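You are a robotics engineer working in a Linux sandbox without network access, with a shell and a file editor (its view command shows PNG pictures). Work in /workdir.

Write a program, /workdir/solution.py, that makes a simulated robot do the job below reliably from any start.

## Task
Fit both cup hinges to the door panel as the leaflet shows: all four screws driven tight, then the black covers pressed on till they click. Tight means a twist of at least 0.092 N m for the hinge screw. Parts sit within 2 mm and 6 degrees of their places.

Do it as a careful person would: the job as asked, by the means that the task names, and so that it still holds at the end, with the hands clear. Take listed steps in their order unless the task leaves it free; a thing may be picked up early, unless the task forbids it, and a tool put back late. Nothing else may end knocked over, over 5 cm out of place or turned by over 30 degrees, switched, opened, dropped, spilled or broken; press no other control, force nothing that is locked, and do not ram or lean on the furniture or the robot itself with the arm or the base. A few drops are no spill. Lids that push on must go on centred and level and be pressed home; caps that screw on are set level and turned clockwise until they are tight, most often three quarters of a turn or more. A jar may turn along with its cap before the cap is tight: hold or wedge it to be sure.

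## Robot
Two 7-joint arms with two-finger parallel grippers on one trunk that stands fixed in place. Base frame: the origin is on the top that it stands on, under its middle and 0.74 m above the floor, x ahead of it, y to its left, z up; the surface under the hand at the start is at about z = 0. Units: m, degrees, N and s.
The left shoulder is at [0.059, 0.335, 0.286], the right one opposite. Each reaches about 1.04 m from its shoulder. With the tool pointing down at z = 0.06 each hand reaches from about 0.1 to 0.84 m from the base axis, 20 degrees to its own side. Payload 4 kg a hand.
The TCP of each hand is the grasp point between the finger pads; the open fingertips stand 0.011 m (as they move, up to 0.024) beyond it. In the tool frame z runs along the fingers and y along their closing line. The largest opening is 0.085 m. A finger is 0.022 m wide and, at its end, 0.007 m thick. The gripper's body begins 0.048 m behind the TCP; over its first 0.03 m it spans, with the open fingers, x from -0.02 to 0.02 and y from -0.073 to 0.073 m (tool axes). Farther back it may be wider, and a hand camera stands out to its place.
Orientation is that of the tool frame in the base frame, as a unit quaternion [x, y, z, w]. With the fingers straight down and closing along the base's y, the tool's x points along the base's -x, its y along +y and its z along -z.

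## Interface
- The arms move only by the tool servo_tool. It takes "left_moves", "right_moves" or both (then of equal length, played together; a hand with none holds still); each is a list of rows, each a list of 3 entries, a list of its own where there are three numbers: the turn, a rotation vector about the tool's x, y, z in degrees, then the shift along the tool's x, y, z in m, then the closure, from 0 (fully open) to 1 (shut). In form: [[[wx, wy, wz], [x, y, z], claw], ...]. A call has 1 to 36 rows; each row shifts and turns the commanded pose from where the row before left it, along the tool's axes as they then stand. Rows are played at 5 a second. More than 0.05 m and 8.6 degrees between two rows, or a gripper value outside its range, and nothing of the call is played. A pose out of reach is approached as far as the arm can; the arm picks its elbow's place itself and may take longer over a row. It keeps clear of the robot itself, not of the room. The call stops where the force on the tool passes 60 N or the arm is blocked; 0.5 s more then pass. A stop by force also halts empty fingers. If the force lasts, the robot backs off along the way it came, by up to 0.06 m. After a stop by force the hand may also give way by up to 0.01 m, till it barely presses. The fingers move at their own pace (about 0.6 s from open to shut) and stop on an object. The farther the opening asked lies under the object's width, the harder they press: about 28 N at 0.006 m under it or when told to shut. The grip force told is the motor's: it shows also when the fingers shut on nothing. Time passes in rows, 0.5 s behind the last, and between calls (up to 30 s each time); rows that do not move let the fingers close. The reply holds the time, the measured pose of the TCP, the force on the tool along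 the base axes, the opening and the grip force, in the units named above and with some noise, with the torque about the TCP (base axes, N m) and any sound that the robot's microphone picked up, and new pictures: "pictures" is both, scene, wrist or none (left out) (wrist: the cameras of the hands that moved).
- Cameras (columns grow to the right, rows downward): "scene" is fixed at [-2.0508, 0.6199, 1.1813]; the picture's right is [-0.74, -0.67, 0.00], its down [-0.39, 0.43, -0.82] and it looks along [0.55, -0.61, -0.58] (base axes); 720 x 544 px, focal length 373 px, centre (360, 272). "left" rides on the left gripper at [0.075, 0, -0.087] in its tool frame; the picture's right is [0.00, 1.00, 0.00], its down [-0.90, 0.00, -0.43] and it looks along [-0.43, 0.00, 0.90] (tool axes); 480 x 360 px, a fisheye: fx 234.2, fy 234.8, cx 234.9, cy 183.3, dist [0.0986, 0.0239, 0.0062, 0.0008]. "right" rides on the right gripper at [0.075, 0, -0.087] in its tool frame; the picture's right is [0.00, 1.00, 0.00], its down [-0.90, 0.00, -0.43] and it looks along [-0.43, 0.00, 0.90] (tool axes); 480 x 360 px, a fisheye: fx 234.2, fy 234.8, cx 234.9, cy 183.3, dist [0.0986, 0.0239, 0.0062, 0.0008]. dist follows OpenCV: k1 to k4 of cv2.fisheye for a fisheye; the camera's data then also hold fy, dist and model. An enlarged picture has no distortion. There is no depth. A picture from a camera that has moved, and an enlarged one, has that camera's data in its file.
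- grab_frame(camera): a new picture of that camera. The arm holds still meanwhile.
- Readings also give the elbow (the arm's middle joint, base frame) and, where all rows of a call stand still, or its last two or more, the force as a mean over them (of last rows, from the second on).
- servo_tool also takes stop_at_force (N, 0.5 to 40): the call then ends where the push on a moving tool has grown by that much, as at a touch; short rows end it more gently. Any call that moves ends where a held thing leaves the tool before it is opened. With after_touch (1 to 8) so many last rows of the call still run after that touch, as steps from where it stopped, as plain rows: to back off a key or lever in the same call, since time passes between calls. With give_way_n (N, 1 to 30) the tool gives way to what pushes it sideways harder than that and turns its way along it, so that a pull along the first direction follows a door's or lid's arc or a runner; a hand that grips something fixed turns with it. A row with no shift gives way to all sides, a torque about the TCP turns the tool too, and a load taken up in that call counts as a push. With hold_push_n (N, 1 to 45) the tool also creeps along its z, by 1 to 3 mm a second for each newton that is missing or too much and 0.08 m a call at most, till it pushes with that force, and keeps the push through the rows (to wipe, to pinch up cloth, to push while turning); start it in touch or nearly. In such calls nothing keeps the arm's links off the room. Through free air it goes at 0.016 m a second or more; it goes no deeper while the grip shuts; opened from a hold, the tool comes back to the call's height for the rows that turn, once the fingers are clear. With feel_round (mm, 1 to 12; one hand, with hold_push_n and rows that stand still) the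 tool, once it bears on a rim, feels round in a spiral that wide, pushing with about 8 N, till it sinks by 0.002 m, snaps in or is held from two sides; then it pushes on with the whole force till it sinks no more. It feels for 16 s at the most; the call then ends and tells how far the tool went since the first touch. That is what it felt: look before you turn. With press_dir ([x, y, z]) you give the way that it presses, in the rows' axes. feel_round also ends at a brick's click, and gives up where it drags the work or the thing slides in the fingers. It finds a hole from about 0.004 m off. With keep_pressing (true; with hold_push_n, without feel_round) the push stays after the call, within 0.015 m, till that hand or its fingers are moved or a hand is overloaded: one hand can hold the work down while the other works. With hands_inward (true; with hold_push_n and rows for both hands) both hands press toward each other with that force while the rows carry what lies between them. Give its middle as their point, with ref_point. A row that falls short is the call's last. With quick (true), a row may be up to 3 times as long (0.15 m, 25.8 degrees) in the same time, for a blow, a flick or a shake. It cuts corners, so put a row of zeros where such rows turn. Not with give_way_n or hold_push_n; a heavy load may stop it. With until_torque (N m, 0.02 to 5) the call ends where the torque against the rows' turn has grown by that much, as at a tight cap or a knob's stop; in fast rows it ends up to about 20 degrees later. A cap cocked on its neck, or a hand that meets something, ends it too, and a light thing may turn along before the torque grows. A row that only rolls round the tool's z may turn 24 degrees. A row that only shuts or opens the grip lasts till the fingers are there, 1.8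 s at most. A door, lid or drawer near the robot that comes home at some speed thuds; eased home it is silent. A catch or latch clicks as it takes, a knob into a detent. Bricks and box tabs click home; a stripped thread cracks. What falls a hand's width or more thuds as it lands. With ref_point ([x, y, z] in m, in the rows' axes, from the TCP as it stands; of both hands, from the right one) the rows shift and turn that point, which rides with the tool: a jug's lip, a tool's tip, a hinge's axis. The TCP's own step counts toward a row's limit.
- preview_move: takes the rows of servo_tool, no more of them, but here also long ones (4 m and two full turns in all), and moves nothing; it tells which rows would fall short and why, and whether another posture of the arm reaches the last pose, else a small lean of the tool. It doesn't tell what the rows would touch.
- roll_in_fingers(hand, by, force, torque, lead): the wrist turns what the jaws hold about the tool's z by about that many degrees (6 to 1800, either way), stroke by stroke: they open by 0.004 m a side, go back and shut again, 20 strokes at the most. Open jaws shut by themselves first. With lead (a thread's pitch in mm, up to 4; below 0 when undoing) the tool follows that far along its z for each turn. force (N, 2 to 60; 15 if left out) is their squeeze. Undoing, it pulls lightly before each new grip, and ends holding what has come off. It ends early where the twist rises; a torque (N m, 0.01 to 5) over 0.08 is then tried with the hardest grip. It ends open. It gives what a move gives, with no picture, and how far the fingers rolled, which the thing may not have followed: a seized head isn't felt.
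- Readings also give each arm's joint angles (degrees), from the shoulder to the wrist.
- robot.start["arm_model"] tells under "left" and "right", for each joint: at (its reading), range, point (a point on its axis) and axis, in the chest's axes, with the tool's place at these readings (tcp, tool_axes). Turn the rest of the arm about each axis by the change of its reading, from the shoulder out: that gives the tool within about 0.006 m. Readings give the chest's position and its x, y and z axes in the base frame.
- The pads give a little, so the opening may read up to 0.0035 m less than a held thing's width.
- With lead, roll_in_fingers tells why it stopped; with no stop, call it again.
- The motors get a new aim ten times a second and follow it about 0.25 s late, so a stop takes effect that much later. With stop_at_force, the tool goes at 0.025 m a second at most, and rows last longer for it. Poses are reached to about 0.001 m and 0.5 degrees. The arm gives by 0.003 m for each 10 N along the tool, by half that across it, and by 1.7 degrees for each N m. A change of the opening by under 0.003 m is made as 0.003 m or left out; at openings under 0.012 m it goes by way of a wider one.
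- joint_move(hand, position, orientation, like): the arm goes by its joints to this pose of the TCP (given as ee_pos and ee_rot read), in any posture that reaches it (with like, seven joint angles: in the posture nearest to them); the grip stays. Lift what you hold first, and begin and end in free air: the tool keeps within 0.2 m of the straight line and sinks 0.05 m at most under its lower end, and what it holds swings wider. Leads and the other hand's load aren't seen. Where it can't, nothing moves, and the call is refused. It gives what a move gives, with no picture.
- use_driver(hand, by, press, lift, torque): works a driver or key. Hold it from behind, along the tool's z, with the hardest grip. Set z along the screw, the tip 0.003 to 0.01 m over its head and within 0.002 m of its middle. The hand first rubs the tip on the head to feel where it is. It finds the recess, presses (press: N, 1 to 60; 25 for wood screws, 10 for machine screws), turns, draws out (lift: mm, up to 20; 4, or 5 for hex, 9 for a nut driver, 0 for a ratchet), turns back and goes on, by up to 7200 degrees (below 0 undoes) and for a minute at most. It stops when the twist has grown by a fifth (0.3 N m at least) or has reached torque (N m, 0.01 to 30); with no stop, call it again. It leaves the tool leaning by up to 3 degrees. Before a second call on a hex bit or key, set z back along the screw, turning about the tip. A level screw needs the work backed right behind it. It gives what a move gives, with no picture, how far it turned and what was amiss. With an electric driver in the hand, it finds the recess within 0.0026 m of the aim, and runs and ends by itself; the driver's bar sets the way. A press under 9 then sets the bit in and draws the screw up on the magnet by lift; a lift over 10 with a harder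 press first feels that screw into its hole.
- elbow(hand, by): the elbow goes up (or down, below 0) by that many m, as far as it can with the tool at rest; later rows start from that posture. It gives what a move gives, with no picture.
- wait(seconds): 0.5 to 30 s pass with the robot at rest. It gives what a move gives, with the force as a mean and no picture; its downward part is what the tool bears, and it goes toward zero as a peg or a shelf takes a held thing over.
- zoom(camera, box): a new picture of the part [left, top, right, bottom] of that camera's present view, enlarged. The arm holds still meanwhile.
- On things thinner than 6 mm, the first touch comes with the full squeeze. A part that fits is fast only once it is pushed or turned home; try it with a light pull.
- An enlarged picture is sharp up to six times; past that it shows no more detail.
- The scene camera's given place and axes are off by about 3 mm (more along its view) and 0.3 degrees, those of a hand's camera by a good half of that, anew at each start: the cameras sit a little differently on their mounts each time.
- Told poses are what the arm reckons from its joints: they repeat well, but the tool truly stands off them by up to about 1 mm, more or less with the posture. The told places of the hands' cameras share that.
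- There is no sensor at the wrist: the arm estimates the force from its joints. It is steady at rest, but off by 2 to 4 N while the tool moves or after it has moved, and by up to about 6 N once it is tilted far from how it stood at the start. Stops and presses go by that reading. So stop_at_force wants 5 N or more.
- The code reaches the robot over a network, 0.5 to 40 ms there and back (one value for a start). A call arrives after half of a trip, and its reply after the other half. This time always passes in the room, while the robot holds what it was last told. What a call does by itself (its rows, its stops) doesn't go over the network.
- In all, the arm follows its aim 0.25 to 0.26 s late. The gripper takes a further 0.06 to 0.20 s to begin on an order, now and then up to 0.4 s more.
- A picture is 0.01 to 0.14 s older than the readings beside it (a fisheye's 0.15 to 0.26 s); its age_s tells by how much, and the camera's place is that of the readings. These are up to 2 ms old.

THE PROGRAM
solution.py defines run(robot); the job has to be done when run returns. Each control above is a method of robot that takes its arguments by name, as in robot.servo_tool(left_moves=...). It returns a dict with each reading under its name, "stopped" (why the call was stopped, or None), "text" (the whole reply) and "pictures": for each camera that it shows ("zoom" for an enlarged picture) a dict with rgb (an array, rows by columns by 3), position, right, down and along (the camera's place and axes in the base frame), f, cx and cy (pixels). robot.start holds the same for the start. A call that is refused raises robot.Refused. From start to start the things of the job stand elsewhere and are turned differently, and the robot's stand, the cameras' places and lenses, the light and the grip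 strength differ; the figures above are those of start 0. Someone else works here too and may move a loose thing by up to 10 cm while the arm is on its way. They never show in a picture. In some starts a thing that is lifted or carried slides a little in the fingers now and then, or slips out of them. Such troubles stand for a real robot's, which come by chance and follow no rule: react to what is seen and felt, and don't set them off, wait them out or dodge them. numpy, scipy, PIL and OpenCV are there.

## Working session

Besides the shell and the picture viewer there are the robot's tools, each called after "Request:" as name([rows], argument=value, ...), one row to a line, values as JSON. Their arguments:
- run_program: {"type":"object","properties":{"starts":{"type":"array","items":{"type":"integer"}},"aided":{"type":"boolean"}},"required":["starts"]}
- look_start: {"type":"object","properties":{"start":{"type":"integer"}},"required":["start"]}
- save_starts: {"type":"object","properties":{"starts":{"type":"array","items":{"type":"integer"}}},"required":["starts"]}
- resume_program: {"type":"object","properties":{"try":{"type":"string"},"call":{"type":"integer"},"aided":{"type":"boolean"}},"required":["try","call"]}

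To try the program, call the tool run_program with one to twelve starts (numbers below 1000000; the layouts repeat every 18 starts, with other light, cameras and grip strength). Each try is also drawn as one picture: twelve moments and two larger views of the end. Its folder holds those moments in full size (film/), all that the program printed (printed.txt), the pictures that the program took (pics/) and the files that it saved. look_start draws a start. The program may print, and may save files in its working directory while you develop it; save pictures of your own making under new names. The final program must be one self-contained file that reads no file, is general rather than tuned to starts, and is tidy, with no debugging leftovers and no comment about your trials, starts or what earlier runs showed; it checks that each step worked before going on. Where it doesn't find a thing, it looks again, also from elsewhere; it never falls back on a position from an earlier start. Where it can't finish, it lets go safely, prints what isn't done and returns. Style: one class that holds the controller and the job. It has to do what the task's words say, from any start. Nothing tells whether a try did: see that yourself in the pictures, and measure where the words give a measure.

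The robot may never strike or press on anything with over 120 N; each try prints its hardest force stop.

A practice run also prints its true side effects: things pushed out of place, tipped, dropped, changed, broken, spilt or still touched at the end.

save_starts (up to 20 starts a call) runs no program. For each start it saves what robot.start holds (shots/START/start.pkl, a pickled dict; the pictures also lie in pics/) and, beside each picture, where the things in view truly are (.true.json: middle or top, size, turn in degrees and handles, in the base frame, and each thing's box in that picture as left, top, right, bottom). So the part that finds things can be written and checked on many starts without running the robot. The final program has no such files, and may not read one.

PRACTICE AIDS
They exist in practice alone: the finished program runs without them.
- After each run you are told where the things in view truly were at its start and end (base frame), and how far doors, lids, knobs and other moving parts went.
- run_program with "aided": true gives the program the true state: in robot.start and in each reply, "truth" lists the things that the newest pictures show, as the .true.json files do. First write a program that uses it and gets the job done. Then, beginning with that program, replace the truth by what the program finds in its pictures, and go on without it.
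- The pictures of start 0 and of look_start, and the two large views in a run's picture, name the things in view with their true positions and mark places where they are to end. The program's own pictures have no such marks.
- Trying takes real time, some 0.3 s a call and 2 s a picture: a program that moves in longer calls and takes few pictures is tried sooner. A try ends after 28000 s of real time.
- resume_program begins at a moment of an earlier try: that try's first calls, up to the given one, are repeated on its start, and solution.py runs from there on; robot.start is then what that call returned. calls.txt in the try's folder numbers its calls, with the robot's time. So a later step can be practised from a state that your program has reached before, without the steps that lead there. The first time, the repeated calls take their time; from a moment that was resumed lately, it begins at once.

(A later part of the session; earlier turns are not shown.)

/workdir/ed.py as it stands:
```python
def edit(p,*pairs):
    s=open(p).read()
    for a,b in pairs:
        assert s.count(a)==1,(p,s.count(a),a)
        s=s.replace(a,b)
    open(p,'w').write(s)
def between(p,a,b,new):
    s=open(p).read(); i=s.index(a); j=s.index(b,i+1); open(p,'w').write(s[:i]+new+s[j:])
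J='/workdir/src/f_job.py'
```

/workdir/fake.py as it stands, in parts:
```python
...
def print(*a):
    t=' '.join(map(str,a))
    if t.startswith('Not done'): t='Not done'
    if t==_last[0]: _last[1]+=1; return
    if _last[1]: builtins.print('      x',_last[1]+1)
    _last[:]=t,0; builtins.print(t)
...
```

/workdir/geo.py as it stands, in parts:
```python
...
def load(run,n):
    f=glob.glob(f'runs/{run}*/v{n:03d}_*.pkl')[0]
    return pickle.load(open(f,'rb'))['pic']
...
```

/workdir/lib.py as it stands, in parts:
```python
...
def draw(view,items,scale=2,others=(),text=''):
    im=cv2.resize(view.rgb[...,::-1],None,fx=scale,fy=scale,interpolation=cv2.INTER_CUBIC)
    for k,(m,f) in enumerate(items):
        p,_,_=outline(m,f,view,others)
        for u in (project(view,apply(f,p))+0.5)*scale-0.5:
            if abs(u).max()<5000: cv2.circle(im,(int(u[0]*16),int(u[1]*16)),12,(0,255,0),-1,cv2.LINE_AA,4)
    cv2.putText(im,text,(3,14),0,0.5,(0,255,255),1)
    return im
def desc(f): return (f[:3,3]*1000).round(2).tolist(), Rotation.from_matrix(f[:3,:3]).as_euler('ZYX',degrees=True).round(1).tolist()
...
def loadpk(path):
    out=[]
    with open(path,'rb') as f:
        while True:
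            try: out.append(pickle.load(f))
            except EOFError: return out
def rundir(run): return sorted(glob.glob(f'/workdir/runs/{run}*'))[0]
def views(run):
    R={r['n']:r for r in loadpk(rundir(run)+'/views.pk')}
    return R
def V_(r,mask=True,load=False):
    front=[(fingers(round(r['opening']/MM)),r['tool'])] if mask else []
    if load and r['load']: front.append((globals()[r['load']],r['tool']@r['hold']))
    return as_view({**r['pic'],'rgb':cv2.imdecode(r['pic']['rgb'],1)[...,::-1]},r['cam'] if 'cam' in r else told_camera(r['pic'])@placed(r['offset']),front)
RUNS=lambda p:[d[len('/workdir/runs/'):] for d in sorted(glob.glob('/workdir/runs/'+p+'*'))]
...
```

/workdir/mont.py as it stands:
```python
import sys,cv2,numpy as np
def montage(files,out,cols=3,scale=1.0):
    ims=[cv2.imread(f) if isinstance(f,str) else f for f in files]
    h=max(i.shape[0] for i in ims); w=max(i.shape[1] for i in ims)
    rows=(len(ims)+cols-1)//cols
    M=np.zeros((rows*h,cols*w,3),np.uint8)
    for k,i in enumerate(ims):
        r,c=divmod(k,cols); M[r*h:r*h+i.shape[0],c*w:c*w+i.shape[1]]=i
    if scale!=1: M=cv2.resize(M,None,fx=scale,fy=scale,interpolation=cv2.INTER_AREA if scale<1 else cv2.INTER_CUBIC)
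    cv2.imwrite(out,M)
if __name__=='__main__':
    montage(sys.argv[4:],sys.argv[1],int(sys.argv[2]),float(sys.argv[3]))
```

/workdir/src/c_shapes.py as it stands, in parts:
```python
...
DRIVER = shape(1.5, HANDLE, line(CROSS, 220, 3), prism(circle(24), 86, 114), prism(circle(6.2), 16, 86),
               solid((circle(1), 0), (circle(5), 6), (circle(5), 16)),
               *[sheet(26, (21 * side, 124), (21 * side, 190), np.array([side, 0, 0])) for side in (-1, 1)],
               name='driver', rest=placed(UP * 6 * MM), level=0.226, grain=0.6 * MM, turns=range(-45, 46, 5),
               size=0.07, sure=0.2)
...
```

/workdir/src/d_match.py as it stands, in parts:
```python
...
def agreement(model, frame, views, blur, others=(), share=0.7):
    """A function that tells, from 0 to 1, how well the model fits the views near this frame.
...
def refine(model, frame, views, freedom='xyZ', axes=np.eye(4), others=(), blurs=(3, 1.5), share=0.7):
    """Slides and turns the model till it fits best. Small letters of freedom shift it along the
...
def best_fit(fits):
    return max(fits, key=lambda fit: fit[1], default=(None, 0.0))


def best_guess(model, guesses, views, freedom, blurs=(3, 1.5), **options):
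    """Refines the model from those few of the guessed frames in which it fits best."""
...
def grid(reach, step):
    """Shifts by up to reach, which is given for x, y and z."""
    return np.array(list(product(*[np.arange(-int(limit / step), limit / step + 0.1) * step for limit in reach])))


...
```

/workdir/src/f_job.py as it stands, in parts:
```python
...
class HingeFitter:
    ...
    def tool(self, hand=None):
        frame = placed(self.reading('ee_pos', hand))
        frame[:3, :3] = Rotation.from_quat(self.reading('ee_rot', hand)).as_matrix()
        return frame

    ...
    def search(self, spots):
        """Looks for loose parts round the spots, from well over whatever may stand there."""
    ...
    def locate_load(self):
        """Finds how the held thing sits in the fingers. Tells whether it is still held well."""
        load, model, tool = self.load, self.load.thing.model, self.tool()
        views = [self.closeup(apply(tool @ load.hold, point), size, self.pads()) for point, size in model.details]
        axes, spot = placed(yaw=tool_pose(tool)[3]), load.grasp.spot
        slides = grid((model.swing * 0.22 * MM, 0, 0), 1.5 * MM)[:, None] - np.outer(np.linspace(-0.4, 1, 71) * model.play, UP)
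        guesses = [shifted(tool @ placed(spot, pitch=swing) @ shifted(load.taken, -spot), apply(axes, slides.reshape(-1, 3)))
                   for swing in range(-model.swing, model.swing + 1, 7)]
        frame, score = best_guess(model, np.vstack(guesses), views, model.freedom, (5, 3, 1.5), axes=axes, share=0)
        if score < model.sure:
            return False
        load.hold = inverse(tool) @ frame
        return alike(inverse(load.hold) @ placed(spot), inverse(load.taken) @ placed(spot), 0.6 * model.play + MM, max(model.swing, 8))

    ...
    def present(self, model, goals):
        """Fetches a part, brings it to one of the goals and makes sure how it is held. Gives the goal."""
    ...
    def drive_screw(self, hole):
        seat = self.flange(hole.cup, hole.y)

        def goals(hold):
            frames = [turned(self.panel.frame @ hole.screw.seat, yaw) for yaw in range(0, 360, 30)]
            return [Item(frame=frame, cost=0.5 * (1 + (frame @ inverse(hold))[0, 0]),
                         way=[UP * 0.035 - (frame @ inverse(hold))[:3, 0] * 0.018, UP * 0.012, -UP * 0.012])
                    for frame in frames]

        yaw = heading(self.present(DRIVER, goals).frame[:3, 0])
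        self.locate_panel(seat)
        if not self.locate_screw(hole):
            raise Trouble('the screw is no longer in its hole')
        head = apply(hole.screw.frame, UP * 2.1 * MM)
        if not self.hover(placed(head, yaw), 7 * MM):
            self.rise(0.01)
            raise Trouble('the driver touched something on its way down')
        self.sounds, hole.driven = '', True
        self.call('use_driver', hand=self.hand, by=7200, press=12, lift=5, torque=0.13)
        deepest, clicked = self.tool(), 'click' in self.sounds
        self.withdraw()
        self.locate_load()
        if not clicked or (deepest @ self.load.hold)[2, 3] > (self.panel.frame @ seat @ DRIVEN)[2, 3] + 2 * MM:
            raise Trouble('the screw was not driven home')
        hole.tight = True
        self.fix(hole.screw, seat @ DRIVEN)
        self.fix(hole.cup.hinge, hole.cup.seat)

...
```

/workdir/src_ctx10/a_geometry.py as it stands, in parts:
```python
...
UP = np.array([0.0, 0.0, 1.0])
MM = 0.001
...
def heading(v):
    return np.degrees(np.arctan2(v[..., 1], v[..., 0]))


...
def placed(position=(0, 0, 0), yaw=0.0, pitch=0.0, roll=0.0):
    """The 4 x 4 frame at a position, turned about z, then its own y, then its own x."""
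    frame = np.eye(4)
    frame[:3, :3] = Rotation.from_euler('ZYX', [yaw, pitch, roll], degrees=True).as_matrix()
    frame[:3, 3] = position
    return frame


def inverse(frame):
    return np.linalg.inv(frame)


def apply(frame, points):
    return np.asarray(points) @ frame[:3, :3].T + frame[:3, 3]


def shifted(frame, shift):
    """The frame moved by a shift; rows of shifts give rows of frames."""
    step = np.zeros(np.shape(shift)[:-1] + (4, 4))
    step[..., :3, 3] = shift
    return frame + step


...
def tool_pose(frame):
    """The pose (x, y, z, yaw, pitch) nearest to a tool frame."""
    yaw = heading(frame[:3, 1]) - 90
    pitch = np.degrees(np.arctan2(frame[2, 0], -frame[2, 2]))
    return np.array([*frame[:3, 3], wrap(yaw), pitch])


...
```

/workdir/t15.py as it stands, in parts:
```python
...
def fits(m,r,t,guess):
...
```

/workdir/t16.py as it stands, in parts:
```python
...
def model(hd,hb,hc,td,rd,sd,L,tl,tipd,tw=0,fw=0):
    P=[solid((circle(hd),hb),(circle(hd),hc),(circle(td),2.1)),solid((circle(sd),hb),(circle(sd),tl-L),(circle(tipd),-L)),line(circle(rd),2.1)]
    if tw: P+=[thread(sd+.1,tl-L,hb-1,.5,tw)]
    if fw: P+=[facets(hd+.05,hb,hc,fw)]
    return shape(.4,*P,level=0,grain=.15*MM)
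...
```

View /workdir/pics/m1.png

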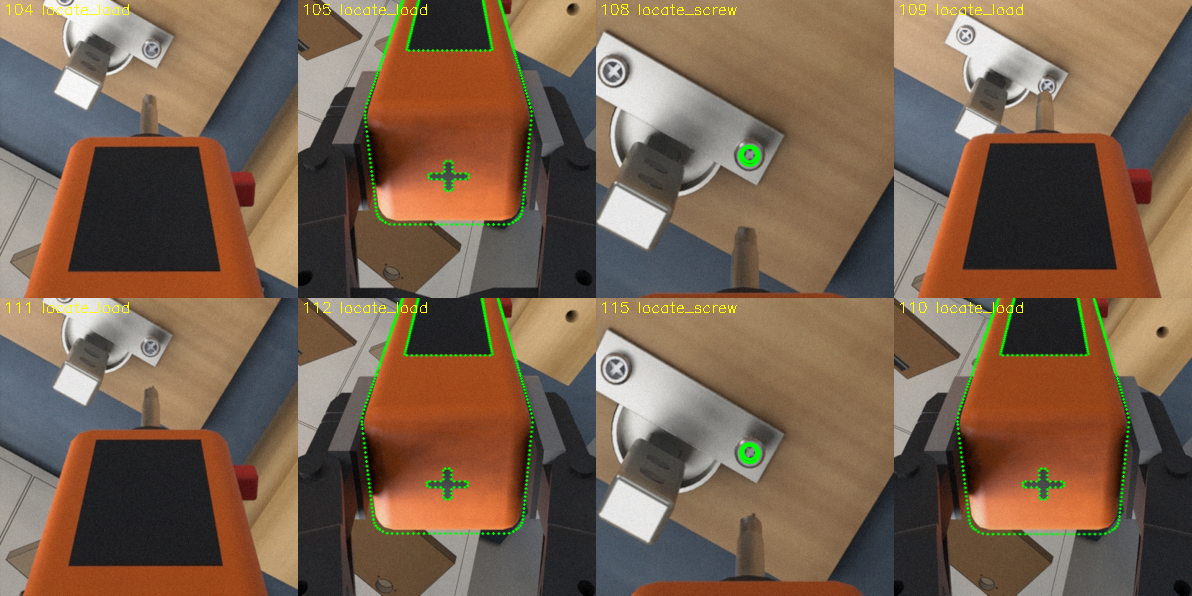

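```bash
cd /workdir && cat > t39.py <<'E'
from lib import *
import re
for run in RUNS('041')+RUNS('037'):
    R=views(run); F=loadpk(rundir(run)+'/fits.pk'); out=[]
    L=[l for l in open(rundir(run)+'/log.txt')]
    shifts=[]
    for i,l in enumerate(L):
        if 'use_driver stop' in l:
            a=re.search(r'hover True \(([-\d. ]+)\|',L[i-1]); b=re.search(r'turned \S+ \(([-\d. ]+)\|',l)
            shifts.append(('ok' if 'grown' in l else 'FAIL',round(float(l.split()[0])-float(L[i-1].split()[0]))))
    k=0
    for f in F:
        if f['ctx'][-2:]==['drive_screw','locate_screw'] and f['model']=='SCREW':
            r=R[f['n']]; T=[t for q in (R[f['n']-4],R[f['n']-3],r) for t in q['truth'] if 'shaft' in t['name']]; S=[t for t in r['truth'] if t['name']=='hinge screw' and np.linalg.norm(np.array(t['centre'][:2])-f['frame'][:2,3])<.006]
            if T and S and k<len(shifts):
                e=(apply(r['tool']@r['hold'],UP*.049)-T[-1]['centre'])[:2]-(f['frame'][:2,3]-S[0]['centre'][:2])
                e=r['tool'][:2,:2].T@e
                out.append(f"{e[0]*1000:.1f},{e[1]*1000:.1f} {shifts[k][0]}{shifts[k][1]}")
            k+=1
    print(run[-3:],' | '.join(out))
E
python t39.py
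```

```text
124 -0.7,-0.2 ok23 | 1.8,0.5 ok26 | 0.3,0.3 ok26 | 0.6,1.2 ok23
125 -0.9,0.1 ok25 | 1.3,0.8 ok26 | -0.4,0.5 ok22 | 0.6,-0.7 ok24
126 -0.3,0.6 ok24 | -0.1,0.6 ok27 | -0.4,-0.6 ok25 | -3.9,-0.5 FAIL70 | -4.5,-0.5 FAIL75 | -4.1,0.4 FAIL93 | -5.3,-0.2 FAIL83 | 1.6,-0.3 ok24
127 -0.2,0.4 ok24 | -1.0,0.2 ok24 | -0.8,0.8 ok22 | 0.0,-0.5 ok24
128 -0.5,1.2 ok25 | 0.3,-0.6 ok23 | 0.5,-0.3 ok24 | 0.7,0.3 ok26
129 1.0,0.3 ok22 | 0.0,-0.3 ok24 | 0.2,0.6 ok24 | 0.1,0.4 ok27
130 -0.1,0.1 ok25 | -0.5,0.9 ok25 | 0.7,0.5 ok24 | 1.6,-0.4 ok24
131 -0.6,-0.2 ok21 | -0.8,0.2 ok24 | -1.2,-0.6 ok24 | -1.1,0.5 ok22
132 
133 0.3,0.5 ok24 | 1.0,0.3 ok23 | 0.7,0.2 ok26 | 0.9,0.9 ok23
134 -0.0,0.5 ok23 | 0.3,0.4 ok24 | 0.2,0.1 ok24 | -0.0,-0.4 ok22
135 -0.2,-0.2 ok24 | -1.0,0.7 ok24 | 0.6,0.0 ok24 | 0.5,0.4 ok25
108 -1.0,-0.5 ok25 | -1.0,0.4 ok25 | -0.6,0.4 ok27 | 0.5,-1.1 ok25
109 -1.3,0.1 ok24 | -0.9,0.1 ok23 | -0.6,1.0 ok22 | -0.5,0.7 ok27
110 -0.0,0.7 ok28 | 0.4,0.3 ok22 | 1.3,0.1 ok23 | 0.3,0.5 ok24
111 -0.2,0.6 ok22 | 0.6,-0.1 ok25 | -1.0,-0.3 ok25 | -1.6,0.3 ok24
112 -0.2,-0.4 ok21 | -0.0,0.3 ok26 | -0.2,0.0 ok23 | -0.1,0.4 ok22
113 -0.3,-0.5 ok26 | 1.4,-0.4 ok22 | -0.8,-0.1 ok24 | 1.0,-0.6 ok24
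114 -0.6,-0.2 ok24 | 0.6,0.9 ok27 | 1.4,-0.2 ok22 | -0.0,0.1 ok27
115 0.6,-0.4 ok25 | 1.2,0.0 ok24 | 1.0,0.6 ok24 | 0.5,0.5 ok24
118 0.1,0.2 ok26 | -0.9,-0.7 ok25 | 0.4,-0.6 ok24 | 0.4,-0.2 ok24
121 -0.3,-0.2 ok22 | -0.4,0.5 ok24 | -0.5,-0.0 ok27 | 1.4,0.2 ok24
122 -0.1,0.9 ok24 | -1.2,0.2 ok27 | 0.8,0.2 ok23 | 1.2,0.5 ok23
123 
```

```bash
cd /workdir && cat > t40.py <<'E'
from lib import *
R=views('041_start126')
for n in (103,105,112,119):
    r=R[n]; V=[V_(R[n-1]),V_(r)]; f=next(f for f in loadpk(rundir('041_start126')+'/fits.pk') if f['n']==n and f['model']=='DRIVER')['frame']
    T={t['name'][-12:]:np.array(t['centre'])*1000 for q in (R[n-1],r) for t in q['truth'] if 'electric' in t['name']}
    print(n,T,'est',apply(f,UP*.049)*1000,apply(f,UP*.153)*1000, desc(inverse(r['tool'])@f))
    axes=placed(yaw=tool_pose(r['tool'])[3])
    for p in (-3,-1.5,0,1.5,3):
        g=r['tool']@placed(pitch=p)@inverse(r['tool'])@f
        a,s=best_guess(DRIVER,shifted(g,np.outer(np.linspace(-.01,.01,21),UP)),V,'xyzXY',(5,3,1.5),axes=axes,share=0)
        print('   ',p,round(s,3),[round(agreement(DRIVER,a,[v],1.5,share=0)(a),2) for v in V],apply(a,UP*.049)*1000,apply(a,UP*.153)*1000)
    if n==105: cv2.imwrite('pics/m1.png',np.hstack([draw(v,[(DRIVER,f)],1.3) for v in V]))
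E
python t40.py
```

```text
103 {' screwdriver': array([372., 178., 215.]), 'driver shaft': array([373., 177., 112.])} est [374.1783 178.3436 111.3968] [372.462  178.9421 215.3809] ([0.92, 0.56, 205.18], [-0.0, 1.1, 179.8])
    -3 0.516 [np.float64(0.53), np.float64(0.5)] [374.1658 178.334  111.3996] [372.4521 178.9518 215.3836]
    -1.5 0.516 [np.float64(0.53), np.float64(0.5)] [374.1941 178.3011 111.3642] [372.4756 178.9438 215.348 ]
    0 0.517 [np.float64(0.53), np.float64(0.5)] [374.1981 178.3241 111.375 ] [372.4764 178.9381 215.3589]
    1.5 0.518 [np.float64(0.53), np.float64(0.5)] [374.2069 178.3109 111.4153] [372.4687 178.9254 215.399 ]
    3 0.517 [np.float64(0.53), np.float64(0.5)] [374.2183 178.2816 111.3911] [372.4787 178.9206 215.3746]
105 {' screwdriver': array([390., 230., 217.]), 'driver shaft': array([388., 229., 113.])} est [391.5573 231.2867 114.2724] [390.2801 230.5165 218.2617] ([-2.43, -0.05, 207.67], [-0.0, -0.1, -180.0])
    -3 0.534 [np.float64(0.49), np.float64(0.59)] [387.529  228.766  112.2706] [389.6755 230.0739 216.2402]
    -1.5 0.535 [np.float64(0.49), np.float64(0.58)] [387.5258 228.7712 112.2804] [389.6666 230.0736 216.2502]
    0 0.479 [np.float64(0.45), np.float64(0.52)] [391.5403 231.3137 114.2474] [390.2833 230.5344 218.2369]
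    1.5 0.534 [np.float64(0.49), np.float64(0.58)] [387.5401 228.7718 112.2329] [389.6932 230.0849 216.2024]
    3 0.535 [np.float64(0.49), np.float64(0.58)] [387.5152 228.7671 112.2347] [389.6796 230.0813 216.2039]
112 {' screwdriver': array([390., 230., 219.]), 'driver shaft': array([386., 229., 115.])} est [389.6588 231.7278 116.5311] [390.5517 231.2526 220.5262] ([-2.42, 0.08, 207.86], [-0.0, -0.1, 180.0])
    -3 0.541 [np.float64(0.5), np.float64(0.59)] [385.6458 229.0681 114.6755] [389.9029 230.7391 218.5749]
    -1.5 0.541 [np.float64(0.5), np.float64(0.59)] [385.5984 229.1407 114.6969] [389.8764 230.7711 218.5961]
    0 0.468 [np.float64(0.43), np.float64(0.51)] [389.658  231.7058 116.5395] [390.5487 231.2449 220.5347]
    1.5 0.542 [np.float64(0.5), np.float64(0.59)] [385.5761 229.1456 114.6616] [389.8877 230.7677 218.5596]
    3 0.542 [np.float64(0.5), np.float64(0.59)] [385.5684 229.1452 114.6893] [389.8673 230.7714 218.5877]
119 {' screwdriver': array([390., 231., 216.]), 'driver shaft': array([387., 229., 113.])} est [390.7355 231.3066 114.3584] [390.8205 231.2755 218.3584] ([-1.63, 0.24, 207.64], [-0.0, 0.1, 179.9])
    -3 0.537 [np.float64(0.5), np.float64(0.58)] [386.646  228.6707 112.3847] [390.1819 230.7846 216.3031]
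    -1.5 0.536 [np.float64(0.5), np.float64(0.58)] [386.6527 228.6255 112.4937] [390.1578 230.7479 216.4129]
    0 0.469 [np.float64(0.44), np.float64(0.5)] [390.7002 231.2961 114.3384] [390.8112 231.2806 218.3384]
    1.5 0.538 [np.float64(0.51), np.float64(0.57)] [386.6566 228.6556 112.3267] [390.2021 230.7907 216.2443]
    3 0.536 [np.float64(0.49), np.float64(0.59)] [386.627  228.6429 112.5829] [390.116  230.7398 216.5032]
```

View /workdir/pics/m1.png

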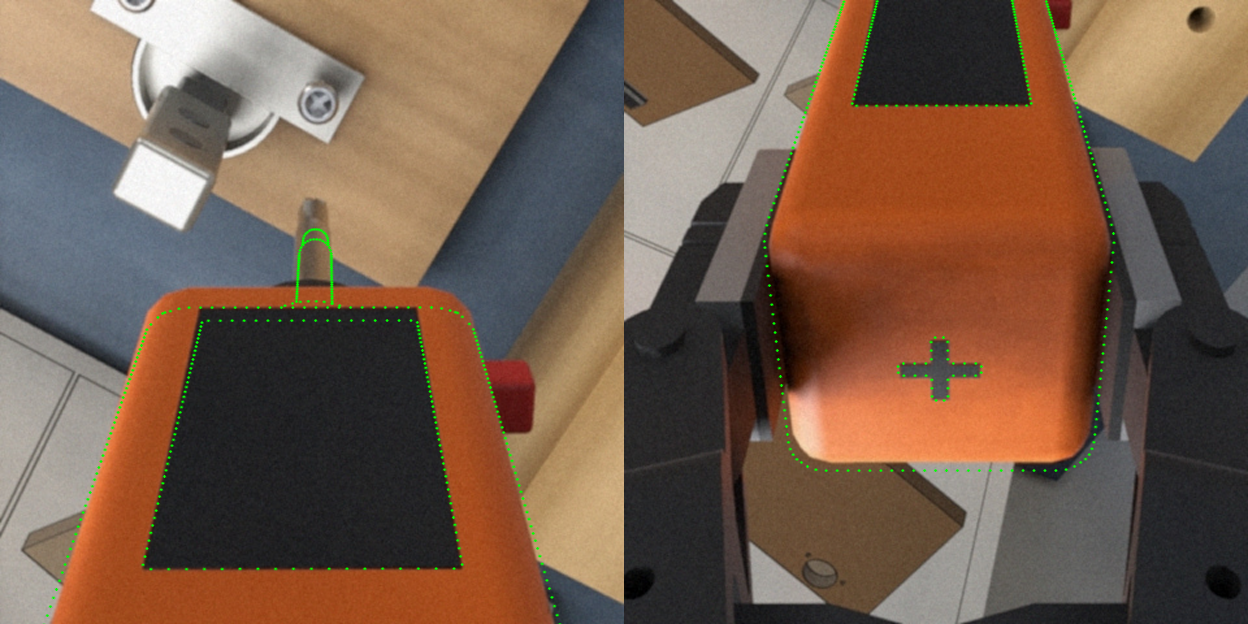

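```bash
cd /workdir && python - <<'E'
from ed import *
between(J,"        slides = grid((model.swing * 0.22","        if score < model.sure:\n            return False\n        load.hold",'''
        def swung(hold, angle):
            return tool @ placed(spot, pitch=angle) @ shifted(hold, -spot)

        slides = grid((model.swing * 0.22 * MM, 0, 0), 1.5 * MM)[:, None] - np.outer(np.linspace(-0.4, 1, 71) * model.play, UP)
        guesses = [shifted(swung(load.taken, angle), apply(axes, slides.reshape(-1, 3)))
                   for angle in range(-model.swing, model.swing + 1, 7)]
        options = dict(views=views, freedom=model.freedom, blurs=(5, 3, 1.5), axes=axes, share=0)
        frame, score = best_guess(model, np.vstack(guesses), **options)
        frame, score = best_fit([(frame, score)] + [refine(model, swung(inverse(tool) @ frame, angle), **options)
                                                    for angle in (-4, -2, 2, 4) if 'Y' in model.freedom])
''')
edit(J,('''        yaw = heading(self.present(DRIVER, goals).frame[:3, 0])
''','''        yaw = heading(self.present(DRIVER, goals).frame[:3, 0])
        self.dead_ends.append(self.tool())  # another try is to come from another side
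'''))
E
cat > t40.py <<'E'
from lib import *
for run,ns in (('041_start126',(103,105,110,112,117,119,126,131,133)),):
  R=views(run)
  for n in ns:
    r=R[n]; V=[V_(R[n-1]),V_(r)]; F=next(f for f in loadpk(rundir(run)+'/fits.pk') if f['n']==n and f['model']=='DRIVER'); f=F['frame']
    T={t['name'][-5:]:np.array(t['centre'])*1000 for q in (R[n-1],r) for t in q['truth'] if 'shaft' in t['name']}
    axes=placed(yaw=tool_pose(r['tool'])[3]); t=time.time()
    fits=[refine(DRIVER,r['tool']@placed(pitch=p)@inverse(r['tool'])@f,V,'xyzXY',axes=axes,blurs=(5,3,1.5),share=0) for p in (-4,-2,2,4)]
    print(n,T,round(F['score'],2),[round(s,2) for _,s in fits],(apply(best_fit(fits)[0],UP*.049)*1000).round(1),round(time.time()-t,1))
E
python t40.py; grep -v " thing \|glitter\|match joined\|view " runs/041_start124/log.txt | cut -c1-170 | grep -B14 -A26 -m1 "no way to bring"
```

```text
103 {'shaft': array([373., 177., 112.])} 0.52 [np.float64(0.48), np.float64(0.48), np.float64(0.52), np.float64(0.52)] [374.2 178.3 111.4] 0.4
105 {'shaft': array([388., 229., 113.])} 0.48 [np.float64(0.41), np.float64(0.39), np.float64(0.53), np.float64(0.44)] [387.5 228.8 112.4] 0.3
110 {'shaft': array([368., 219., 127.])} 0.46 [np.float64(0.35), np.float64(0.37), np.float64(0.52), np.float64(0.52)] [367.9 218.5 126.4] 0.3
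112 {'shaft': array([386., 229., 115.])} 0.47 [np.float64(0.47), np.float64(0.38), np.float64(0.54), np.float64(0.53)] [385.6 229.1 114.7] 0.4
117 {'shaft': array([367., 219., 112.])} 0.47 [np.float64(0.46), np.float64(0.46), np.float64(0.52), np.float64(0.52)] [366.1 218.4 111.4] 0.4
119 {'shaft': array([387., 229., 113.])} 0.47 [np.float64(0.47), np.float64(0.38), np.float64(0.54), np.float64(0.44)] [386.6 228.6 112.3] 0.5
126 {'shaft': array([387., 229., 115.])} 0.46 [np.float64(0.33), np.float64(0.45), np.float64(0.53), np.float64(0.52)] [387.  228.8 114.3] 0.5
131 {'shaft': array([368., 217., 110.])} 0.52 [np.float64(0.39), np.float64(0.44), np.float64(0.52), np.float64(0.52)] [368.2 217.3 109.9] 0.4
133 {'shaft': array([356., 331., 157.])} 0.57 [np.float64(0.57), np.float64(0.57), np.float64(0.5), np.float64(0.5)] [357.2 331.5 156.6] 0.4
 582.3 c391     at r (378.9 -57.9 75.9|-60 17) J [14, 37, -20, 111, -9, 35, 97]
 582.3 c391  >>> locate r 
 582.3 c392     fit v88 match SCREW (353.3 -12.6 22.5|121.9 79.0 0.0) 0.20 from (361.8 -18.8 22.5|0.0 79.0 0.0)
 582.3 c392     choose 12 finite 12 -> ('right', np.float64(2.71), ['(345.2 0.3 69.8|122 62)', '(400.5 161.1 74.7|-28 -17)']) 1.2s
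 582.3 c392  >>> take r 
 597.1 c397     at r (346.6 0.9 70.0|122 62) J [89, 68, 26, 77, 22, 82, -139]
 597.1 c397  >>>> locate r 
 597.1 c398     fit v89 match SCREW (352.9 -13.1 22.5|120.3 79.0 -0.0) 0.25 from (362.3 -17.5 22.5|0.0 79.0 0.0)
 600.8 c400     feel False (344.6 0.3 42.1|120 62) F [5.0, 1.7, -2.8] load None
 611.0 c409     shut to 0.0088 (345.4 0.1 39.5|120 62)
 612.7 c410     hold True (-8.1 0.0 21.3|180.0 -17.0 180.0) off (-0.1 0.0 0.3|0.0 0.0 0.0) open 0.0088 grip 37.1
 612.7 c410  >> bring r
 612.7 c410     choose 4 finite 4 -> None 0.7s
 612.7 c410     choose 4 finite 4 -> None 0.6s
 612.7 c410  !! TROUBLE in bring : no way to bring the screw was found
 612.7 c410  > stand_screw r the left screw of the left hinge
 612.7 c410  >> fetch r screw
 612.7 c410  >> bring r
 612.7 c410     choose 4 finite 4 -> None 0.7s
 612.7 c410     choose 4 finite 4 -> None 0.6s
 612.7 c410  !! TROUBLE in bring : no way to bring the screw was found
 612.7 c410  > stand_screw r the left screw of the left hinge
 612.7 c410  >> fetch r screw
 612.7 c410  >> bring r
 612.7 c410     choose 4 finite 4 -> None 0.6s
 612.7 c410     choose 4 finite 4 -> None 0.6s
 612.7 c410  !! TROUBLE in bring : no way to bring the screw was found
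 612.7 c410  > start_afresh r
 612.7 c410  >> put_aside r
 612.7 c410  >>> set_down r
 612.7 c410  >>>> bring r
 612.7 c410     choose 24 finite 24 -> ('right', np.float64(4.7), ['(310.8 0.7 69.6|90 62)']) 1.7s
 620.1 c412     at r (310.5 0.9 69.7|90 62) J [78, 75, 27, 54, 4, 108, -147]
 623.5 c414     feel False (310.2 0.0 43.2|90 62) F [3.6, 3.3, -2.5] load (310.1 -15.0 26.1|89.8 78.9 0.2)
 624.6 c415     hover True (310.1 0.1 43.3|90 62) F [2.8, 3.0, -3.2] load (310.1 -14.9 26.2|90.0 78.9 -0.1)
 626.5 c416     feel False (309.8 0.3 39.4|90 62) F [1.9, 2.5, -1.0] load (309.8 -14.7 22.3|90.0 78.9 -0.1)
 626.5 c416  >>>> release r
 629.8 c418  >> park r
 629.8 c418  !! TROUBLE in travel : the arm has no clear way to its goal
 636.0 c419     feel False (309.3 2.3 206.2|90 61) F [3.0, 2.3, -3.6] load None
 645.8 c421     * joint_move stop:  heard: None turned None (263.7 -629.2 349.4|125 0) F [1.0, 0.1, -0.4] T [0.0, 0.13, 0.14] open 0.0204
```

```bash
cd /workdir && cat build.sh && ./build.sh dev/log.py && wc -l src/*.py solution.py
```

```text
#!/bin/bash
cd /workdir && cat src/[a-z]_*.py "$@" > solution.py && python -c "import ast;ast.parse(open('solution.py').read())" && wc -l solution.py
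1908 solution.py
   165 src/a_geometry.py
    36 src/b_camera.py
   171 src/c_shapes.py
   291 src/d_match.py
   190 src/e_room.py
   973 src/f_job.py
  1908 solution.py
  3734 total
```

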